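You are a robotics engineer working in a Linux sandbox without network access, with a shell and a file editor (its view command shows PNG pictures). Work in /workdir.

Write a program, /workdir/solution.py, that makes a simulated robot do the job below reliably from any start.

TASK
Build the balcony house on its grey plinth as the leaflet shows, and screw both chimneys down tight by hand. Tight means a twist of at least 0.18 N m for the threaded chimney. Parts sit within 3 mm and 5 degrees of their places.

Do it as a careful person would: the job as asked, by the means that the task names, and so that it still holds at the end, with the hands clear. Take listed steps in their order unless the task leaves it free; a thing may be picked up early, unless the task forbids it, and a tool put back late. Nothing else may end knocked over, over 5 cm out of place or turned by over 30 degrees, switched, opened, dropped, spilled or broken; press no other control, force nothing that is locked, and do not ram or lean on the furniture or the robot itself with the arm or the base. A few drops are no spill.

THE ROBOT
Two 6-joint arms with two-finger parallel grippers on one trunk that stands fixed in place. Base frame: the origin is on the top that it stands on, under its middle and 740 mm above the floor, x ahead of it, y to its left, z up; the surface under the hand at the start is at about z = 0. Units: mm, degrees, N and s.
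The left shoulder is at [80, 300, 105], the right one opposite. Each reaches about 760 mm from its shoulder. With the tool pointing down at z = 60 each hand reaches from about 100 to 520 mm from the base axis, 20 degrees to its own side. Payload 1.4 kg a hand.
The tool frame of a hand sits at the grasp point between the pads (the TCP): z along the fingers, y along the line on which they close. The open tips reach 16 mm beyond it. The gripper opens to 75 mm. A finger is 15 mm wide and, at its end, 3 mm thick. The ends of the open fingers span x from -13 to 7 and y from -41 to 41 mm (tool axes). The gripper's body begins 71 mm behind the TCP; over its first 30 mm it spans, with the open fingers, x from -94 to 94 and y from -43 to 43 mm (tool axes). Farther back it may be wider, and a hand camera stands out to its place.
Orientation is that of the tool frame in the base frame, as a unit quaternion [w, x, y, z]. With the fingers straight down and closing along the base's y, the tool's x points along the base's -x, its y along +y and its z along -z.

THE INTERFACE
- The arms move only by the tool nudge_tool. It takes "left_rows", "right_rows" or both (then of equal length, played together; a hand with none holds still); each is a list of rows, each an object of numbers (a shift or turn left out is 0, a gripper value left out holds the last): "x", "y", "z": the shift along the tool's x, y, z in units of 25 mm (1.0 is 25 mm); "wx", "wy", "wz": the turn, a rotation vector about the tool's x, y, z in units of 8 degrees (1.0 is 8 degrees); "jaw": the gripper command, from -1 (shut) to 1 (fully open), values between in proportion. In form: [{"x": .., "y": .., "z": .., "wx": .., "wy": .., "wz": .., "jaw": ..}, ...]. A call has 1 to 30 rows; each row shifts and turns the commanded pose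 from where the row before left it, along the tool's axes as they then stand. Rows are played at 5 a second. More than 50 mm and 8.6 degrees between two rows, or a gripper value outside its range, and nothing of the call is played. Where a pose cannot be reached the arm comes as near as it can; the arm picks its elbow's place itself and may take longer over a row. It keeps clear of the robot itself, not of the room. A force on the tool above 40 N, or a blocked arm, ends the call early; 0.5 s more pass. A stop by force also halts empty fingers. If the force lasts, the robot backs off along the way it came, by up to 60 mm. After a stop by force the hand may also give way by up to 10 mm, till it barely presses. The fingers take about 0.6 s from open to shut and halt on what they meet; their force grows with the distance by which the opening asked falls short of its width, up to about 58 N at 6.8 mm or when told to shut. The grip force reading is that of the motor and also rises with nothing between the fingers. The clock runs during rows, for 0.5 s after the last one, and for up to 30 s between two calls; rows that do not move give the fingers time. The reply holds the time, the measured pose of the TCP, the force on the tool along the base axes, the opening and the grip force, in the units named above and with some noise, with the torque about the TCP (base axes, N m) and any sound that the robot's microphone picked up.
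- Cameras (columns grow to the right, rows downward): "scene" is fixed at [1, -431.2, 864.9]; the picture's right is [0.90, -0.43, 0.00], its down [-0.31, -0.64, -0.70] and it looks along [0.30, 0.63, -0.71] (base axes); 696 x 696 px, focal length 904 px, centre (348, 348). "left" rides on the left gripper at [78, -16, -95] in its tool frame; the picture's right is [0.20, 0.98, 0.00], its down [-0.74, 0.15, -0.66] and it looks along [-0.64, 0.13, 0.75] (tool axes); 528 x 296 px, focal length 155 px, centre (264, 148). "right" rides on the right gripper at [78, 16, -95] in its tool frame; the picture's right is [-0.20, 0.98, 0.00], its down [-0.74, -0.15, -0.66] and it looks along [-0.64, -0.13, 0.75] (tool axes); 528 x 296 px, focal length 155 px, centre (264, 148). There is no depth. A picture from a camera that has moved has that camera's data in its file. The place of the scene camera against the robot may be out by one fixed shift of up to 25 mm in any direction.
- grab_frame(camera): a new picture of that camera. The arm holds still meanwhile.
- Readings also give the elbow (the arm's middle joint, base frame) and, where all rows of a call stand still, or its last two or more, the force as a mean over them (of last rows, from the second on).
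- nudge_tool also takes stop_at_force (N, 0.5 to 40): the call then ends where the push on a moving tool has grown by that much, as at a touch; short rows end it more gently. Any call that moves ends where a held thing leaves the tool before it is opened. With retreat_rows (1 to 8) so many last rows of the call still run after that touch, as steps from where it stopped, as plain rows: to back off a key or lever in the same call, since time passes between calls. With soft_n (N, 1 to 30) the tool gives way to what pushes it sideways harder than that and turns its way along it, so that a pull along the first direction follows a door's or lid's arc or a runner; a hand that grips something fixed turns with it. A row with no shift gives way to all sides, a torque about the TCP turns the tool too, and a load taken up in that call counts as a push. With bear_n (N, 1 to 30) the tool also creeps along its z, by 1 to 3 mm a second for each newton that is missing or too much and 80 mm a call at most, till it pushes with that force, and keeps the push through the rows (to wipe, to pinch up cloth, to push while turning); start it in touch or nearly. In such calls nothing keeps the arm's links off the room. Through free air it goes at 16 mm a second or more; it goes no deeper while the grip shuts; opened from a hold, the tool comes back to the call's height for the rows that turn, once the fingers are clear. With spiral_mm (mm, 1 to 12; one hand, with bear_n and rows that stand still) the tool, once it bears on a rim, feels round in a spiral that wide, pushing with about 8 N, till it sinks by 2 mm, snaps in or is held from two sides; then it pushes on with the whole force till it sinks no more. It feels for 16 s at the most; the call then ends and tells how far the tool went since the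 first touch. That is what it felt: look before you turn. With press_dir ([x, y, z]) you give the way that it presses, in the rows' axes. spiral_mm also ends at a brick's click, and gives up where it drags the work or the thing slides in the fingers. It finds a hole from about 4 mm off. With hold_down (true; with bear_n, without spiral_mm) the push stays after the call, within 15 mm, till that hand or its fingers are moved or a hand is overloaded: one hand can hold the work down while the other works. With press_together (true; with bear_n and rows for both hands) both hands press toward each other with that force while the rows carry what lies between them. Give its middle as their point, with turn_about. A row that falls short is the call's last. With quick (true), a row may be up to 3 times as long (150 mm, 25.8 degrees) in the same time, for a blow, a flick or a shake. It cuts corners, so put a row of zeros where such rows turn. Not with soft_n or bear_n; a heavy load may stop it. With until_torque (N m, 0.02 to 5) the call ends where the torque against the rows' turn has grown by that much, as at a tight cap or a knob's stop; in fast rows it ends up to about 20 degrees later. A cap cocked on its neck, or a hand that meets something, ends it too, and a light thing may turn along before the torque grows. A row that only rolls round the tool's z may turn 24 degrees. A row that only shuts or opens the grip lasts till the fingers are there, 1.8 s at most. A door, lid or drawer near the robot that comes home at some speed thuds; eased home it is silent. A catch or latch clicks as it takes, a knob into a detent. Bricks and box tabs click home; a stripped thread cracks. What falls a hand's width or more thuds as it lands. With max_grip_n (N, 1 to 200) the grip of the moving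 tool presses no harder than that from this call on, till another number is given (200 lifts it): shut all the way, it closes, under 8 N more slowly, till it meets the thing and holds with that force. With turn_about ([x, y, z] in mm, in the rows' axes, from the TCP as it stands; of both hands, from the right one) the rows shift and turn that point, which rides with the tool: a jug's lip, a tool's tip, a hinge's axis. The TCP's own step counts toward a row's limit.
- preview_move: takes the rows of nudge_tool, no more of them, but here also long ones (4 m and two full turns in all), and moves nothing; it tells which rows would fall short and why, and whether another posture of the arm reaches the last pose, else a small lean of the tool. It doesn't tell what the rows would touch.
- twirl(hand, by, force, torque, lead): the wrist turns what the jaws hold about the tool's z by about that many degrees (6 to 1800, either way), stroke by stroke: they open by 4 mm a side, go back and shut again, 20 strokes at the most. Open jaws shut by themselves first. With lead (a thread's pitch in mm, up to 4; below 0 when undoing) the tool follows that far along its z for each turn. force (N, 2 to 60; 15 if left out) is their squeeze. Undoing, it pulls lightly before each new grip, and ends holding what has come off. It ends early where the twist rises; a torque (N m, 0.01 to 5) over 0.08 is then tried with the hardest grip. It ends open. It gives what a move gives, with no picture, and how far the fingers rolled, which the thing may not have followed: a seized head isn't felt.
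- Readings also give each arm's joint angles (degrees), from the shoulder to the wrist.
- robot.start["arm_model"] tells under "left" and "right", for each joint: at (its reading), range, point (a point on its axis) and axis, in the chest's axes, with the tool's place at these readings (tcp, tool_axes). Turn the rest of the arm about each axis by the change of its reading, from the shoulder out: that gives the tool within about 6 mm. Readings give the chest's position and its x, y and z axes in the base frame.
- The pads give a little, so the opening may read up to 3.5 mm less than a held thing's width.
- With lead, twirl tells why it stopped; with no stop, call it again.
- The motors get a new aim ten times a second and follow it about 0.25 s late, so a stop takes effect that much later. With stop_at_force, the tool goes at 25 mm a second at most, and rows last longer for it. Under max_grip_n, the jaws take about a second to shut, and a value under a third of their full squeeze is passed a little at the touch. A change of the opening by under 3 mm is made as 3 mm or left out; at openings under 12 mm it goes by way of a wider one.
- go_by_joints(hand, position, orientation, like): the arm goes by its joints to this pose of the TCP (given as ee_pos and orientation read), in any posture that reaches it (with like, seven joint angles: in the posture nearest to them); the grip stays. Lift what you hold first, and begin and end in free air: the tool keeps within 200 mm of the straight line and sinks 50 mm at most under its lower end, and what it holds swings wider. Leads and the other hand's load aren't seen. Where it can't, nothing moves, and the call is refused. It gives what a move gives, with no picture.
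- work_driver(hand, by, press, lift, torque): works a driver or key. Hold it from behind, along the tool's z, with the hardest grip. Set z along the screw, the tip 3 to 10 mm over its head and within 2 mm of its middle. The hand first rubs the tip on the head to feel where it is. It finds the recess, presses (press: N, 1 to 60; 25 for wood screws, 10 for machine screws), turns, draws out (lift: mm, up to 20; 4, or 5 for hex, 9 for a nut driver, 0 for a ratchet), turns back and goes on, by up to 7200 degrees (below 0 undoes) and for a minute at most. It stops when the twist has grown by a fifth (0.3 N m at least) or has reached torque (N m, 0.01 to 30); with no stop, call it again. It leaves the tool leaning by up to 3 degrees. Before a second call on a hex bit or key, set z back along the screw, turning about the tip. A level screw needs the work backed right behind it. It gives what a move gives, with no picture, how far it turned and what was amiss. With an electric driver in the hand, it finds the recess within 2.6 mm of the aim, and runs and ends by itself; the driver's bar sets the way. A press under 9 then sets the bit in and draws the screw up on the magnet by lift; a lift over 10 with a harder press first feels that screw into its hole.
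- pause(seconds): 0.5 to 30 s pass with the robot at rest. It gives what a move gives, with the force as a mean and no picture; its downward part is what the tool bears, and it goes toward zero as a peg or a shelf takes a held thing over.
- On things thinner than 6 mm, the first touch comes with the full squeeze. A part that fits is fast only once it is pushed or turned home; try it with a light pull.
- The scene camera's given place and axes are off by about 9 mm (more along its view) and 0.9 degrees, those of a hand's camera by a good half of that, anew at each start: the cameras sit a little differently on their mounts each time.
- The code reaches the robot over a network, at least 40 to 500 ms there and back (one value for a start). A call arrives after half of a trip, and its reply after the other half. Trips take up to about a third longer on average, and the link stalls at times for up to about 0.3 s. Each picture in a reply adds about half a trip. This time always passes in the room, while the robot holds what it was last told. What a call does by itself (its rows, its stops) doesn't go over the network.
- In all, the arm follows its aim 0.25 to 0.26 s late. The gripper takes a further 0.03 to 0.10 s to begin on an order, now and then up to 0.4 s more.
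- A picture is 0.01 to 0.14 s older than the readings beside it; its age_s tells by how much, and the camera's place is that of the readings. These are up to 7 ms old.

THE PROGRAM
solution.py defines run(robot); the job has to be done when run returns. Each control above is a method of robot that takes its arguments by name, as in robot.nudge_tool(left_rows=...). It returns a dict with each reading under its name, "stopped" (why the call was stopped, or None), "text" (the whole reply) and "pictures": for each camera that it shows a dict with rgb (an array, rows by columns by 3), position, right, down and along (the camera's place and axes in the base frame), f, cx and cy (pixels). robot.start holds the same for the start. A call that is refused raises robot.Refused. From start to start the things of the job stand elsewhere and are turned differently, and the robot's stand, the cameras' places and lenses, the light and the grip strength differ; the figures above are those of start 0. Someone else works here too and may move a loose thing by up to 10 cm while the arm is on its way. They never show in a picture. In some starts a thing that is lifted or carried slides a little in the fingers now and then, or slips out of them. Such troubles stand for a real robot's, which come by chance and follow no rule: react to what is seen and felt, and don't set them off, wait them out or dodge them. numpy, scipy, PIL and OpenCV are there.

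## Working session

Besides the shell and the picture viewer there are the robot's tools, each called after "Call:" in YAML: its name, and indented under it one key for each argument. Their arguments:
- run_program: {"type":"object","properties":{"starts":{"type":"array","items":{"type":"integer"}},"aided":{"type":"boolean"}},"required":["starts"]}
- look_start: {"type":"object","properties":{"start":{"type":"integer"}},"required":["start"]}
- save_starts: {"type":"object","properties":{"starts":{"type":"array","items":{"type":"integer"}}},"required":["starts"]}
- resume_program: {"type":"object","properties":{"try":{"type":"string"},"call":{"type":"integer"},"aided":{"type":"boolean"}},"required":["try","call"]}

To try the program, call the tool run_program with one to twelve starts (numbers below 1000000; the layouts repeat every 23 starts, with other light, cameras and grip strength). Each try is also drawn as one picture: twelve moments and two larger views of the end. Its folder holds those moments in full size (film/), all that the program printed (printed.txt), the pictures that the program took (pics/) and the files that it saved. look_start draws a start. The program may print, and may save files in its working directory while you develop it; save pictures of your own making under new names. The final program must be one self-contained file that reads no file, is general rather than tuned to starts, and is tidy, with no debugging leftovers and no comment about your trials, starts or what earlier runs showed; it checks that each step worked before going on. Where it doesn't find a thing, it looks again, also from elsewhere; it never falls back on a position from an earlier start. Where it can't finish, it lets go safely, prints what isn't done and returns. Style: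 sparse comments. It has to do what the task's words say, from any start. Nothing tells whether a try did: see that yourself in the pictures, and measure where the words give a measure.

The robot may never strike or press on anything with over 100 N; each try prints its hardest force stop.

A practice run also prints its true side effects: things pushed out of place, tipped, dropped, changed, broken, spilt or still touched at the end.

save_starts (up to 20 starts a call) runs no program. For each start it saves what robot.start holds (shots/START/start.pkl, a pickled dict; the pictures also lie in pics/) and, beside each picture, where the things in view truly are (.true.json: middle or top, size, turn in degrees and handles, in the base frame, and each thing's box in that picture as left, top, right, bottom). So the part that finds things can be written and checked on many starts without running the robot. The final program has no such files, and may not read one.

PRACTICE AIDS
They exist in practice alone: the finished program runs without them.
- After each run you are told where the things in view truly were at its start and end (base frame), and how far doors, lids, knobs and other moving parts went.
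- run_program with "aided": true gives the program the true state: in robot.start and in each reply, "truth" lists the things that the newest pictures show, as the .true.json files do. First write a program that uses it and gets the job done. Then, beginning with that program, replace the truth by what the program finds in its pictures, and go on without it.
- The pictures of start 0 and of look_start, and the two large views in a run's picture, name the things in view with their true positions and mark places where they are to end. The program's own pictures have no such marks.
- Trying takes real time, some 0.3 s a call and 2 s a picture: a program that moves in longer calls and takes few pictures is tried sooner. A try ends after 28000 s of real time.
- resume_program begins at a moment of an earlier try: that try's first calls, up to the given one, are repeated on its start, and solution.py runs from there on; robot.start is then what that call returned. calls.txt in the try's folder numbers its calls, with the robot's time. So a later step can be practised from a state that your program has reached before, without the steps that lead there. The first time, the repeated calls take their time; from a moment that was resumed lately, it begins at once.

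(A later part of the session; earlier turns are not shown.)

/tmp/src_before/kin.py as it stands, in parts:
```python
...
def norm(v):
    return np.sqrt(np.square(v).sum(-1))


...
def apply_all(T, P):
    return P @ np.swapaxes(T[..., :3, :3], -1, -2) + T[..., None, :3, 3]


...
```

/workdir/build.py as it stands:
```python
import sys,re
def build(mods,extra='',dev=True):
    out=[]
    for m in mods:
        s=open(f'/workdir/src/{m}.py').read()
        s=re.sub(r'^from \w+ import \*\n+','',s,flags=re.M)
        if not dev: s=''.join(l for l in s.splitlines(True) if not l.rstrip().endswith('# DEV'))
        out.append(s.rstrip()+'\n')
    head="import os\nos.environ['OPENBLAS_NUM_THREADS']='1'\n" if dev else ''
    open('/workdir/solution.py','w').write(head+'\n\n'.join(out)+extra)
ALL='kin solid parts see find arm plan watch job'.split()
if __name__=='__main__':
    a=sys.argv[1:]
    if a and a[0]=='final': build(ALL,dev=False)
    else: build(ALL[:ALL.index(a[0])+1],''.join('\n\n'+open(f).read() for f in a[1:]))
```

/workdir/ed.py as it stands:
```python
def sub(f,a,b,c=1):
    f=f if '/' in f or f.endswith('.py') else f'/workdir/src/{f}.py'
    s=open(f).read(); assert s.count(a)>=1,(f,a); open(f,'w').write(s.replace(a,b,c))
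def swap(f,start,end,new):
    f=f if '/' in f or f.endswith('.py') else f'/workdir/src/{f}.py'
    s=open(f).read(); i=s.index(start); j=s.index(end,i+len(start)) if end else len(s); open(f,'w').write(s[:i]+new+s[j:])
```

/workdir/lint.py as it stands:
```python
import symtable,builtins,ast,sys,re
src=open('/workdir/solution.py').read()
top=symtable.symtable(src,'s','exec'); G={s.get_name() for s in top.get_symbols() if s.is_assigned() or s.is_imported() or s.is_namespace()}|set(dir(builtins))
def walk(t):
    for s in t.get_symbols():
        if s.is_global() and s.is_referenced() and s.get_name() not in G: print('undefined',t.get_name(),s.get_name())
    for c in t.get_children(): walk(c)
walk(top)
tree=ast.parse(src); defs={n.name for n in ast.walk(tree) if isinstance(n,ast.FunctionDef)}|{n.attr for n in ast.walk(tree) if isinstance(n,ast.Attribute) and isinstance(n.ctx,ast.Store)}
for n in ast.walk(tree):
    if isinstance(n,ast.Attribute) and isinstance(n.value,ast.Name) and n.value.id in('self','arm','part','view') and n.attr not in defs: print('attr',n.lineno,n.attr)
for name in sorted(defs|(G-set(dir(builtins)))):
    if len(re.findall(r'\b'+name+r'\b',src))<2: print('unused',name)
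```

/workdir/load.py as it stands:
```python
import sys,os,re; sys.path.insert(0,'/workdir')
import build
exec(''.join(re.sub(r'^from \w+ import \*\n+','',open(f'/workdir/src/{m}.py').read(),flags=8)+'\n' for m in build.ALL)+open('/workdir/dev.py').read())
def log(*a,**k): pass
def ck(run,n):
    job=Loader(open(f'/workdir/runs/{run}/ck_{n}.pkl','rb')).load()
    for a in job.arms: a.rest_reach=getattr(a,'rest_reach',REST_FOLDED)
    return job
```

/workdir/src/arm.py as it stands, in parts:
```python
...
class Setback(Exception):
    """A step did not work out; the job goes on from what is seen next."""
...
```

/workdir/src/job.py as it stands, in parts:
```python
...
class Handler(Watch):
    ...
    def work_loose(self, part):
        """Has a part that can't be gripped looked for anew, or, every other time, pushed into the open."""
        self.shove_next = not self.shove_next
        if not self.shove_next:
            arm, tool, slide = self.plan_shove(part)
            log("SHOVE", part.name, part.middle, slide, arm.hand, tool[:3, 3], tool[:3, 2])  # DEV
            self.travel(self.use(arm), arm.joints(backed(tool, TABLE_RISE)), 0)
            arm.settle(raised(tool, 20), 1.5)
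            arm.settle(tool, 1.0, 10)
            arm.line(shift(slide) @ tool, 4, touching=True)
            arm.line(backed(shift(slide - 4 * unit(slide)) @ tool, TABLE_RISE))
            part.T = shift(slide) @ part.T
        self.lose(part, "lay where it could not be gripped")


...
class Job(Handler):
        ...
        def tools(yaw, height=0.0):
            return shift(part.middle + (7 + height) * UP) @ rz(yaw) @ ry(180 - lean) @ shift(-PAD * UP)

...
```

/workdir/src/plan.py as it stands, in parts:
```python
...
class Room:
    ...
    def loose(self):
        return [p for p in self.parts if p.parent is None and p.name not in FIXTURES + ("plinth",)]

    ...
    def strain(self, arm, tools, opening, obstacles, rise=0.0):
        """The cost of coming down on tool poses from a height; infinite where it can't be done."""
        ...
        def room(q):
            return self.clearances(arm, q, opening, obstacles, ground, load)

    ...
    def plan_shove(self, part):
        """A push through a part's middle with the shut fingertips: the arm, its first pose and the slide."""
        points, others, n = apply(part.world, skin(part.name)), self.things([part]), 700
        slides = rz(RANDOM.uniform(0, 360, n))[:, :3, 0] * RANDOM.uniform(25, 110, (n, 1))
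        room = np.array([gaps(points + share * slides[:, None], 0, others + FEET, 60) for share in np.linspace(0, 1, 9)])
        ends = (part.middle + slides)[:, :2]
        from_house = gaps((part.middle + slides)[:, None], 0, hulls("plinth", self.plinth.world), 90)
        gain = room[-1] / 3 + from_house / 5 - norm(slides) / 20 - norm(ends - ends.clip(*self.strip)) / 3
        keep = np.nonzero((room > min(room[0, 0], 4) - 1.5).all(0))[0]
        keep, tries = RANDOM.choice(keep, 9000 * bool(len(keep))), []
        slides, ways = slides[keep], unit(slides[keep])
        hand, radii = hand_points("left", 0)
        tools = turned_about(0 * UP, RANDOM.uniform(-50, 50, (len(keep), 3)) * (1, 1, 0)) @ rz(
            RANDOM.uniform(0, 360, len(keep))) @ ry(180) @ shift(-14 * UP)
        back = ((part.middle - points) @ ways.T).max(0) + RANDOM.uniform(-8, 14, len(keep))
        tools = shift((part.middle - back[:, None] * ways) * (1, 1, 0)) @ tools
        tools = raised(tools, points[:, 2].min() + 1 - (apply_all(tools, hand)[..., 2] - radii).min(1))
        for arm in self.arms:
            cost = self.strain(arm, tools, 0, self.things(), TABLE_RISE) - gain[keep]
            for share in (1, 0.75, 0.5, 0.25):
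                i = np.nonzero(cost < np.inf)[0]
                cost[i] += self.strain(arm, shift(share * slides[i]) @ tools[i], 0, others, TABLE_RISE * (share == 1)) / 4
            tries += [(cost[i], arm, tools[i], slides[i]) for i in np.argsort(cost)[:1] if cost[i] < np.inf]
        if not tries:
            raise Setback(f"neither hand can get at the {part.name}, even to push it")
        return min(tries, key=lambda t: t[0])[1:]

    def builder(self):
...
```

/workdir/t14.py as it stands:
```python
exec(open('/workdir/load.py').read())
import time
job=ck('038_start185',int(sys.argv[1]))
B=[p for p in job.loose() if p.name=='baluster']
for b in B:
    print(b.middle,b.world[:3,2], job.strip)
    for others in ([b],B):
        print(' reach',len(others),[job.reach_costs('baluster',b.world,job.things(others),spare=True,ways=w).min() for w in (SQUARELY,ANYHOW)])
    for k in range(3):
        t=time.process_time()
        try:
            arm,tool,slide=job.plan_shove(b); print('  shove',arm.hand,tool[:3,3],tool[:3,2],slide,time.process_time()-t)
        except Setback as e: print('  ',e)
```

```bash
cd /workdir && python - <<'E'
from ed import *
sub('plan','''(apply_all(tools, hand)[..., 2] - radii).min(1))
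        for arm in self.arms:
            cost = self.strain(arm, tools, 0,''','''(apply_all(tools, hand)[..., 2] - radii)[:, hand[:, 2] > 0].min(1))
        for arm in self.arms:
            cost = self.strain(arm, tools, 0,''')
E
timeout 300 python t14.py 486; python build.py job dev.py; echo "038_start185 486" > resume.txt; cat cfg.json
```

```text
[ 519.82 -465.86    6.34] [ 0.49 -0.87 -0.  ] [[  40.   -502.6 ]
 [ 455.    249.61]]
 reach 1 [inf, inf]
 reach 2 [3.6491685591320127, 3.6491685591320127]
   neither hand can get at the baluster, even to push it
   neither hand can get at the baluster, even to push it
   neither hand can get at the baluster, even to push it
[ 537.43 -465.75    6.13] [-0.49  0.87  0.  ] [[  40.   -502.6 ]
 [ 455.    249.61]]
 reach 1 [inf, inf]
 reach 2 [4.442376821257226, 4.442376821257226]
  shove right [ 547.03 -493.29   18.42] [ 0.37 -0.12 -0.92] [-11.38  22.44   0.  ] 0.3012907359999999
  shove right [ 546.96 -496.5    16.95] [ 0.44  0.11 -0.89] [-50.13  93.62   0.  ] 0.31191250800000003
  shove right [ 521.72 -435.24   17.95] [ 0.23 -0.19 -0.95] [ 26.9  -59.68   0.  ] 0.3103809599999998
{"clock":4000}
```

Call:
resume_program:
  try: "038_start185"
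  call: 486
  aided: true

```text
start 185: the program ran to its end; ended at 1196 s after 197 calls; force stops 0; side effects: none; picture: runs/039_start185/film.png
truly, at the start (base frame, mm): house plinth middle [384.0, -216.0, 106.0], turned -91.0 degrees; ground storey middle [114.0, -7.0, 35.0], turned 96.0 degrees; balcony floor middle [348.0, 7.0, 9.0], turned -92.0 degrees; upper storey middle [498.0, -169.0, 36.0], turned -94.0 degrees; tiled roof middle [513.0, 127.0, 18.0], turned 30.0 degrees; house door middle [430.0, -405.0, 38.0], turned -90.0 degrees; balcony shutter middle [430.0, -347.0, 38.0], turned -90.0 degrees; balcony shutter middle [430.0, -463.0, 38.0], turned -90.0 degrees; baluster middle [557.0, -494.0, 20.0], turned 163.0 degrees; baluster middle [497.0, -320.0, 20.0], turned -62.0 degrees; baluster middle [271.0, -176.0, 20.0], turned -49.0 degrees; baluster middle [605.0, -444.0, 20.0], turned 168.0 degrees; handrail middle [338.0, 185.0, 6.0], turned 119.0 degrees; threaded chimney middle [244.0, -223.0, 15.0], turned 150.0 degrees; threaded chimney middle [285.0, -363.0, 15.0], turned 92.0 degrees; lacquer tin middle [490.0, 345.0, 31.0], turned -90.0 degrees
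truly, at the end (base frame, mm): house plinth middle [402.0, -207.0, 106.0], turned -128.0 degrees; ground storey middle [425.0, -224.0, 55.0], turned -128.0 degrees; balcony floor middle [406.0, -211.0, 99.0], turned -127.0 degrees; upper storey middle [424.0, -225.0, 133.0], turned -128.0 degrees; tiled roof middle [513.0, 127.0, 18.0], turned 30.0 degrees; house door middle [413.0, -216.0, 57.0], turned -128.0 degrees; balcony shutter middle [431.0, -191.0, 134.0], turned -128.0 degrees; balcony shutter middle [394.0, -239.0, 134.0], turned -128.0 degrees; baluster middle [545.0, -464.0, 7.0], turned -151.0 degrees; baluster middle [387.0, -174.0, 118.0], turned -39.0 degrees; baluster middle [409.0, -145.0, 118.0], turned -52.0 degrees; baluster middle [529.0, -465.0, 7.0], turned -151.0 degrees; handrail middle [338.0, 185.0, 6.0], turned 119.0 degrees; threaded chimney middle [244.0, -223.0, 15.0], turned 150.0 degrees; threaded chimney middle [285.0, -363.0, 15.0], turned 92.0 degrees; bus bonnet middle [222.0, -605.0, 14.0], turned -90.0 degrees
Setback: the baluster lay where it could not be gripped
Setback: neither hand can get at the baluster, even to push it
Setback: the baluster lay where it could not be gripped
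Setback: neither hand can get at the baluster, even to push it
Setback: the baluster lay where it could not be gripped
Setback: neither hand can get at the baluster, even to push it
Setback: the baluster lay where it could not be gripped
Setback: neither hand can get at the baluster, even to push it
Setback: the baluster lay where it could not be gripped
Setback: neither hand can get at the baluster, even to push it
Setback: the baluster lay where it could not be gripped
Setback: neither hand can get at the baluster, even to push it
Setback: the baluster lay where it could not be gripped
Not done: baluster not fitted, baluster not fitted, handrail not fitted, roof not fitted, chimney not fitted, chimney not fitted
```

```bash
cd /workdir && python - <<'E'
from ed import *
sub('plan','''        """A push through a part's middle with the shut fingertips: the arm, its first pose and the slide."""''',
'''        """A push through a part's middle with the shut fingertips: the part, the arm, its first pose and the slide."""''')
sub('plan','''        gain = room[-1] / 3 + from_house / 5''','''        gain = 2.6 * np.sqrt(room[-1].clip(0)) + from_house / 5''')
sub('plan','''            tries += [(cost[i], arm, tools[i], slides[i]) for i in np.argsort(cost)[:1] if cost[i] < np.inf]
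        if not tries:
            raise Setback(f"neither hand can get at the {part.name}, even to push it")
        return min(tries, key=lambda t: t[0])[1:]
''','''            tries += [(cost[i], part, arm, tools[i], slides[i]) for i in np.argsort(cost)[:1] if cost[i] < np.inf]
        return min(tries, key=lambda t: t[0], default=())[1:]
''')
sub('job','''        """Has a part that can't be gripped looked for anew, or, every other time, pushed into the open."""
        self.shove_next = not self.shove_next
        if not self.shove_next:
            arm, tool, slide = self.plan_shove(part)
''','''        """Has a part that can't be gripped looked for anew; every other time it or a neighbour is pushed into the open."""
        self.shove_next = not self.shove_next
        near = [p for p in self.loose() if norm(p.middle - part.middle) < p.shape.radius + part.shape.radius + 20]
        near.sort(key=lambda p: norm(p.middle - part.middle))
        shove = not self.shove_next and next(filter(None, map(self.plan_shove, near)), None)
        if shove:
            part, arm, tool, slide = shove
''')
sub('t14.py',"arm,tool,slide=job.plan_shove(b);","_,arm,tool,slide=job.plan_shove(b);")
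sub('t14.py',"except Setback as e","except ValueError as e")
E
grep -n "plan_shove" *.py | grep -v solution; timeout 300 python t14.py 486; python build.py job dev.py
```

```text
dry2.py:26:                        t1=time.time(); a,tool,slide=R.plan_shove(e.part); e.part.T=shift(slide)@e.part.T
dry3.py:19:                    try: a,tool,slide=R.plan_shove(p); p.T=shift(slide)@p.T; res='shove%d'%(again>0)
t14.py:12:            _,arm,tool,slide=job.plan_shove(b); print('  shove',arm.hand,tool[:3,3],tool[:3,2],slide,time.process_time()-t)
[ 519.82 -465.86    6.34] [ 0.49 -0.87 -0.  ] [[  40.   -502.6 ]
 [ 455.    249.61]]
 reach 1 [inf, inf]
 reach 2 [3.6491685591320127, 3.6491685591320127]
   not enough values to unpack (expected 4, got 0)
   not enough values to unpack (expected 4, got 0)
   not enough values to unpack (expected 4, got 0)
[ 537.43 -465.75    6.13] [-0.49  0.87  0.  ] [[  40.   -502.6 ]
 [ 455.    249.61]]
 reach 1 [inf, inf]
 reach 2 [4.442376821257226, 4.442376821257226]
  shove right [ 547.03 -493.29   18.42] [ 0.37 -0.12 -0.92] [-11.38  22.44   0.  ] 0.34117054999999996
  shove right [ 546.96 -496.5    16.95] [ 0.44  0.11 -0.89] [-50.13  93.62   0.  ] 0.3148077410000001
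  shove right [ 521.72 -435.24   17.95] [ 0.23 -0.19 -0.95] [ 26.9  -59.68   0.  ] 0.33586072799999966
```

Call:
resume_program:
  try: "038_start185"
  call: 486
  aided: true

```text
start 185: the program ran to its end; ended at 1588 s after 519 calls; force stops 0; side effects: none; picture: runs/040_start185/film.png
truly, at the start (base frame, mm): house plinth middle [384.0, -216.0, 106.0], turned -91.0 degrees; ground storey middle [114.0, -7.0, 35.0], turned 96.0 degrees; balcony floor middle [348.0, 7.0, 9.0], turned -92.0 degrees; upper storey middle [498.0, -169.0, 36.0], turned -94.0 degrees; tiled roof middle [513.0, 127.0, 18.0], turned 30.0 degrees; house door middle [430.0, -405.0, 38.0], turned -90.0 degrees; balcony shutter middle [430.0, -347.0, 38.0], turned -90.0 degrees; balcony shutter middle [430.0, -463.0, 38.0], turned -90.0 degrees; baluster middle [557.0, -494.0, 20.0], turned 163.0 degrees; baluster middle [497.0, -320.0, 20.0], turned -62.0 degrees; baluster middle [271.0, -176.0, 20.0], turned -49.0 degrees; baluster middle [605.0, -444.0, 20.0], turned 168.0 degrees; handrail middle [338.0, 185.0, 6.0], turned 119.0 degrees; threaded chimney middle [244.0, -223.0, 15.0], turned 150.0 degrees; threaded chimney middle [285.0, -363.0, 15.0], turned 92.0 degrees; lacquer tin middle [490.0, 345.0, 31.0], turned -90.0 degrees
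truly, at the end (base frame, mm): house plinth middle [400.0, -204.0, 106.0], turned -131.0 degrees; ground storey middle [422.0, -222.0, 55.0], turned -131.0 degrees; balcony floor middle [404.0, -207.0, 99.0], turned -130.0 degrees; upper storey middle [421.0, -222.0, 133.0], turned -131.0 degrees; tiled roof middle [421.0, -221.0, 187.0], turned 50.0 degrees; house door middle [411.0, -213.0, 57.0], turned -131.0 degrees; balcony shutter middle [429.0, -189.0, 133.0], turned -131.0 degrees; balcony shutter middle [391.0, -235.0, 133.0], turned -131.0 degrees; baluster middle [341.0, -224.0, 118.0], turned 36.0 degrees; baluster middle [387.0, -169.0, 118.0], turned -42.0 degrees; baluster middle [410.0, -142.0, 118.0], turned -55.0 degrees; baluster middle [364.0, -196.0, 118.0], turned -55.0 degrees; handrail middle [376.0, -183.0, 135.0], turned 49.0 degrees; threaded chimney middle [451.0, -188.0, 220.0], turned 47.0 degrees; threaded chimney middle [392.0, -256.0, 220.0], turned 49.0 degrees; bus bonnet middle [222.0, -605.0, 14.0], turned -90.0 degrees
Setback: the baluster lay where it could not be gripped
Setback: the baluster lay where it could not be gripped
The house is built and both chimneys are tight.
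```

```bash
cd /workdir; grep -n "SHOVE\|TRUE rel\|tight\|snug\|torque" runs/040_start185/log.txt | sed 's/TRUE rel.*plinth/ plinth/' | cut -c1-150 | tail -24; python lfmove.py 040; grep -n -B8 "could not be reached" runs/038_start142/log.txt | cut -c1-190 | grep -v "vs truth"
```

```text
99:[620 983s cpu23]     plinth [402.0, -207.0, 106.0] -128.0
102:[623 986s cpu23]     plinth [402.0, -207.0, 106.0] -128.0
105:[627 989s cpu23]     plinth [402.0, -207.0, 106.0] -128.0
121:[656 1028s cpu28]     plinth [402.0, -207.0, 106.0] -128.0
123:[658 1030s cpu28]     plinth [402.0, -207.0, 106.0] -128.0
126:[662 1032s cpu29]     plinth [402.0, -207.0, 106.0] -128.0
145:[686 1063s cpu32]     plinth [402.0, -207.0, 106.0] -128.0
148:[689 1067s cpu32]     plinth [402.0, -207.0, 106.0] -128.0
151:[693 1070s cpu33]     plinth [402.0, -207.0, 106.0] -128.0
167:[718 1098s cpu35]     plinth [402.0, -207.0, 106.0] -128.0
169:[720 1101s cpu35]     plinth [402.0, -207.0, 106.0] -128.0
172:[724 1103s cpu35]     plinth [402.0, -207.0, 106.0] -128.0
181:[758 1171s cpu36]     plinth [402.0, -207.0, 106.0] -128.0
190:[796 1240s cpu37]     plinth [402.0, -207.0, 106.0] -128.0
195:[824 1296s cpu37] STOPPED stopped in row 12 (right hand): the torque grew by the amount asked; the commanded pose is now the measured one
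200:[844 1317s cpu38]     plinth [403.0, -207.0, 106.0] -128.0
216:[874 1353s cpu41]     plinth [403.0, -207.0, 106.0] -128.0
221:[881 1361s cpu43]     plinth [403.0, -207.0, 106.0] -128.0
223:[883 1364s cpu43]     plinth [402.0, -207.0, 106.0] -128.0
226:[887 1366s cpu44]     plinth [402.0, -207.0, 106.0] -128.0
235:[926 1436s cpu45]     plinth [402.0, -207.0, 106.0] -128.0
244:[965 1506s cpu45]     plinth [402.0, -207.0, 106.0] -128.0
250:[993 1567s cpu46] STOPPED stopped in row 8 (right hand): the torque grew by the amount asked; the commanded pose is now the measured one
254:[1001 1573s cpu46]     plinth [400.0, -204.0, 106.0] -131.0
040 185:0.1(289)/0.1(30)
568-[715 923s cpu91] gauge roof [-0.42  0.59  0.83  0.38 -0.21  0.39] 0.74 [(0.74, 0.8), (0.72, 0.9), (0.31, 6.0)] [  0.31   0.92 165.21]
569-[715 923s cpu91]    TRUE rel [-0.43 -0.54  0.5 ] 0.0 tilt 0 est [ 0.49 -0.47  0.82]  plinth [393.0, -186.0, 106.0] -124.0
570-[715 923s cpu91] LEG chimney right final pinch [ 0.  0. 20.] lean 42.0 [ 0.  13.7  0.   0. ]
571-     still moving [0.86 0.18]
572-[718 927s cpu91] refind chimney [-0.1   0.04 -0.19  0.03 -0.01 -1.15] [0.88 0.84] [ 0.88  0.81 73.05]
573-     still moving [0.62 0.33]
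574-[723 931s cpu91] refind chimney [-0.2   0.33  0.14 -0.01  0.02 -0.3 ] [0.64] [ 0.64  0.71 83.47]
575-[725 933s cpu92] HEARD right hand out of reach, approached as far as the arm can: row 3 (row 3: the arm would meet the robot's body; short by 3.0 mm and 0.0 degrees)
576:[725 933s cpu92] SETBACK the chimney could not be reached
```

```bash
cd /workdir && sed -n 222,432p src/job.py | grep -v "# DEV"
```

```text
    def fit(self, leg, step):
        """Brings the held part over its guide, feels it in and lowers it to its seat."""
        arm, part = leg.arm, leg.part
        planned = self.seat(step) @ leg.twin @ leg.grasp

        def seated():
            tool = self.tool_for(arm, self.seat(step) @ leg.twin)
            release = max(step.release + planned[2, 3] - tool[2, 3], step.release) if step.release else 0
            self.check_room(arm, raised(tool, release), raised(planned, step.release), step.entry - release + 10)
            return tool, release or -2.5

        self.haul(arm, raised(seated()[0], step.entry + OVER_ENTRY))
        self.measure_hold(arm, True)
        inside = max(step.entry - 10, -2.5)
        inward = CHIMNEY_NEARER * (step.name == "chimney") * unit((arm.foot - planned[:3, 3]) * (1, 1, 0))
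        for k, radius in enumerate(FEEL_RADII * (1 + self.setbacks % 3 / 4)):
            arm.settle(raised(seated()[0], step.entry + 7), 1.5, 8)
            self.measure_hold(arm, True)
            tool, end = seated()
            tool = shift(inward + radius * rz(137.5 * (k + self.setbacks))[:3, 0]) @ tool
            arm.settle(raised(tool, step.entry + 4), 0.5, 8)
            if self.lower(arm, tool, inside, 4) < (8.3 if step.name == "chimney" else 5):
                break
            arm.line(raised(tool, step.entry + 10), 8)
        else:
            raise Setback(f"the {part.name} would not go in")
        for height in np.linspace(inside, end, math.ceil(abs(inside - end) / 45) + 1)[1:]:
            if self.lower(arm, tool, height, 9) > 14:
                break
        arm.ease()

    def seat(self, step):
        return self.named(step.host)[0].world @ shift(step.seat)

    def gauge(self, arm, step, heights):
        """Tells how high over its seat a fitted part stands; None if it is not on its guide."""
        part, level = self.fitted[step].part, (inv(self.plinth.world) @ self.seat(step))[2, 3]
        seated = raised(part.T, level - part.T[2, 3])
        for again in range(3):
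            part.T, tries = seated, []
            views = self.views_of(part.middle, 2, 260) if again else [self.look(arm)]
            views.append(self.scene())
            self.refind_house(views, part)
            for height, lean in [(0, k * RAIL_LEAN) for k in BOTH if step.name == "handrail"] + [(h, 0) for h in heights]:
                guess = turned_about(seated[:3, 3] - 34 * UP, np.array([lean, 0, 0])) @ raised(seated, height)
                part.put(guess, (0.5, 0.5, 3, 0.6, 0.6, 6 if step.name == "chimney" else 0.5))
                outlines = align(views, [part], [part], self.parts, FINE[1:])
                merit = rate(part, outlines, views, self.parts) or 0
                tries.append((merit * agreement(outlines)[1] ** 0.3, merit, part.T))
                if height > 4 + step.release and max(t[1] for t in tries) > 0.62:
                    break
            _, merit, part.T = max(tries, key=lambda t: t[0])
            high = part.T[2, 3] - level
            if one_hole_along(part, views, self.parts):
                continue
            if merit > 0.35 if again else merit > 0.45 and high < rest_height(step) + SEAT_PLAY:
                return high
        return None

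    def confirm(self, step):
        """Sees that a part has gone home; helps it down if it hasn't, and rights a handrail that leans."""
        leg = self.fitted[step]
        arm, part = leg.arm, leg.part
        for last in (False, False, False, True):
            high = self.gauge(arm, step, np.arange(0, step.entry + 2, 3.5))
            if high is None:
                del self.fitted[step]
                self.lose(part, "is not in its place")
            high -= rest_height(step)
            aside = abs((inv(self.seat(step)) @ part.world)[1, 3]) * (step.name == "handrail")
            if high < SEAT_PLAY and aside < RAIL_PLAY:
                part.T = raised(part.T, -high)
                return self.amiss.discard(step)
            if aside >= RAIL_PLAY:
                part.T = raised(inv(self.plinth.world) @ self.seat(step) @ leg.twin, max(high, 0))
            on_top = part.shape.high[0, 2] - apply(leg.grasp, PAD * UP)[2] + 8
            tool = raised(part.world @ leg.grasp, on_top if step.release else 0)
            opening = 0 if step.release else opening_for(leg.width + 1.5 * aside)
            if last or self.strain(arm, tool, opening, self.things([part]), 45) == np.inf:
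                return self.amiss.add(step)
            self.travel(self.use(arm), arm.joints(raised(tool, 45)), opening)
            arm.settle(tool, 0.8, 8)
            arm.jaws(0)
            if high >= SEAT_PLAY:
                self.lower(arm, tool, -high - 6, 4)
                arm.ease()
            arm.jaws(opening)
            arm.line(raised(arm.tool, 50))

    def screw(self, step):
        """Gives a chimney some strokes, and small steps once it grows snug, till it is tight."""
        arm, part = self.use(self.builder()), self.fitted[step].part
        width = PINCHES["chimney"][0][2]
        opening, outward = opening_for(width), heading(part.middle - arm.foot)

        def tools(yaw, height=0.0):
            return shift(part.middle + (7 + height) * UP) @ rz(yaw) @ ry(180 - lean) @ shift(-PAD * UP)

        def swing(a, b, height, **options):
            arc = np.linspace(a, b, math.ceil(abs(b - a) / 7.6 + 0.01) + 1)[1:]
            return arm.play(arm.joints(tools(arc, height)), touching=height < 0, **options)

        ways = []
        for lean, start in itertools.product(TURNING_LEAN + np.array([0, -7, 7, 14]), outward + np.arange(15, 76, 15)):
            arc = tools(start - np.linspace(0, STROKE, 7))
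            ways.append((self.strain(arm, arc, opening, self.things([part]), 35).max(), lean, start))
        cost, lean, start = min(ways, key=lambda way: way[0])
        if cost == np.inf:
            raise Setback("there is no room to turn the chimney")
        yaw = start - (start - heading(part.world[:, 0])) % 45
        self.travel(arm, arm.joints(tools(yaw, 35)), opening)
        arm.settle(tools(yaw, 20), 2.0)
        twists = []
        for stroke in range(6):
            if stroke:
                swing(yaw, start, 0)
                yaw = start
            if norm((arm.tool - tools(yaw))[:3, 3] * (1, 1, 0.4)) > 1.6:
                arm.settle(tools(yaw), 1.2, 12)
            arm.jaws(0)
            if abs(arm.width - width) > 5.5:
                raise Setback("the chimney is not between the fingers")
            first = heading(arm.tool[:, 2])
            if not twists or twists[-1] < SNUG:
                swing(yaw, start - STROKE, -2, until_torque=SNUG)
                twists.append(arm.torque[2])
                yaw += wrap(heading(arm.tool[:, 2]) - yaw)
            while yaw > start - STROKE + 3 and not is_tight(twists):
                swing(yaw, yaw - 7.5, -2)
                twists.append(arm.torque[2])
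                yaw -= 7.5
            if twists[-1] > SNUG:
                arm.ease()
            angle = wrap(first - heading(arm.tool[:, 2]))
            part.T = raised(part.T @ rz(-angle), -angle / 360)
            self.turned[step] += angle
            arm.jaws(opening)
            if is_tight(twists):
                break
        arm.line(raised(arm.tool, 35))
        high = self.gauge(arm, step, (0, 2.2, THREAD_START))
        if high is None:
            del self.fitted[step], self.turned[step]
            self.lose(part, "has come off its rod")
        if is_tight(twists):
            if high > 3 and self.turned[step] < 900:
                raise Setback("the chimney binds before it is down")
            self.tight.add(step)
        elif self.turned[step] > 3000:
            raise Setback("the chimney does not come tight")

    def slide_plinth(self):
        drag, plinth = self.drag, self.plinth
        arm, opening = drag.arm, opening_for(drag.width)
        self.grip(arm, plinth, drag.grasp, opening, drag.width)
        grasp = inv(plinth.world) @ arm.tool
        tools = drag.path @ grasp
        arm.play(arm.joints(np.concatenate([straight(a, b, 4)[1:] for a, b in zip(tools, tools[1:])])), touching=True)
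        lag = (tools[-1] - arm.tool)[:3, 3].clip(-15, 15) * (1, 1, 0)
        if norm(lag) > 5:
            arm.line(shift(lag) @ tools[-1], 4, touching=True)
        arm.ease()
        plinth.T, self.drag, self.reserved = arm.tool @ inv(grasp), None, self.reserved[-2:]
        arm.jaws(opening)
        arm.line(raised(arm.tool, TABLE_RISE))
        self.refind_house([self.look(arm), self.scene()])

    def prepare_site(self):
        if self.drag is None:
            self.drag = self.plan_drag(self.plinth)
            self.reserved = [hulls("plinth", T)[0] for T in self.drag.path] + [
                capsule(np.eye(4), self.drag.path[-1][:3, 3], self.drag.arm.foot, 45)]
        in_way = [p for p in self.loose() if not p.racked and sweep_gaps(self.drag.path[None, 1:], p)[0] < 6]
        if in_way:
            self.carry(self.next_leg(in_way[0]))
        else:
            self.slide_plinth()

    def carry(self, leg, step=None):
        self.pick(leg)
        if not leg.final:
            place = leg.place @ leg.twin
            self.check_room(leg.arm, self.tool_for(leg.arm, place), place @ leg.grasp, TABLE_RISE)
            return self.set_down(leg.arm, place, leg.rest @ leg.twin)
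        try:
            self.fit(leg, step)
        except Setback:
            if not self.slipped(leg.arm) or norm((leg.part.world - self.seat(step))[:2, 3]) > 25:
                raise
        self.let_go(leg.arm, min(step.entry + OVER_ENTRY, 60))
        self.adopt(leg, step)

    def adopt(self, leg, step):
        part, seat, self.fitted[step] = leg.part, self.seat(step), leg
        twin = rz(heading((inv(seat) @ part.T)[:, 0])) if step.name == "chimney" else leg.twin
        part.T, part.parent = inv(self.plinth.world) @ seat @ twin, self.plinth
        self.confirm(step)

    def undone(self):
        return [step for step in STEPS if step not in (self.tight if step.name == "chimney" else self.fitted)]
```

```bash
cd /workdir && sed -i 's/t1=time.time(); a,tool,slide=R/t1=time.time(); _,a,tool,slide=R/' dry2.py && sed -i 's/try: a,tool,slide=R/try: _,a,tool,slide=R/' dry3.py && python build.py final && python lint.py; wc -l solution.py; cp solution.py old/solution_041.py; cp -r src old/src_041; head -c 600 e037.txt; cat ends.py
```

```text
2583 solution.py
147;392 188 -164;g 400 161 55 -165;f 394 182 99 -164;u 400 161 133 -164;r 401 161 187 -164;d 396 177 57 -165;s 424 184 133 -164;s 367 168 133 -164;b 331 204 118;b 436 233 118;b 366 213 118;b 401 223 118;h 384 219 135 -164;c 357 149 220;c 443 174 220
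148;387 133 -72;g 413 141 55 -72;f 391 136 99 -72;u 413 142 133 -72;r 414 142 187 -72;d 398 136 57 -72;s 389 165 133 -72;s 408 109 133 -72;b 360 107 118;b 339 176 118;b 350 142 118;b 371 73 118;h 355 124 135 108;c 427 99 220;c 399 185 220
149;427 267 -44;g 445 286 55 -44;f 431 271 99 -44;u 445 286 133 -44;r 446 287 187 136;d 435 275 57 -44;s 414 29import sys,numpy as np
exec(open('fin.py').read().splitlines()[1])
K={'g':'gro','f':'flo','u':'upp','r':'roo','d':'doo','s':'shu','b':'bal','h':'han','c':'chi'}
for line in open(sys.argv[1]):
    name,*items=[x.strip() for x in line.split(';')]
    x,y,a=map(float,items[0].split()); out=[]
    best=None
    for da in (0,):
        t=np.radians(a+da); R=np.array([[np.cos(t),np.sin(t),0],[-np.sin(t),np.cos(t),0],[0,0,1]]); out=[]
        for it in items[1:]:
            k,*v=it.split(); v=np.array(v,float); e=np.linalg.norm(R@(v[:3]-(x,y,0))-want[K[k]],axis=1)
            ang=0 if len(v)<4 else abs((v[3]-a+90)%180-90) if k in 'rhds' else abs((v[3]-a+180)%360-180)
            out.append((round(e.min(),1),K[k],ang,e.argmin()))
    print(name,len({(o[1],o[3]) for o in out}),'of 14 in view; worst %.1f mm (%s); worst turn %.0f'%(max(out)[0],max(out)[1],max(o[2] for o in out)))
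```

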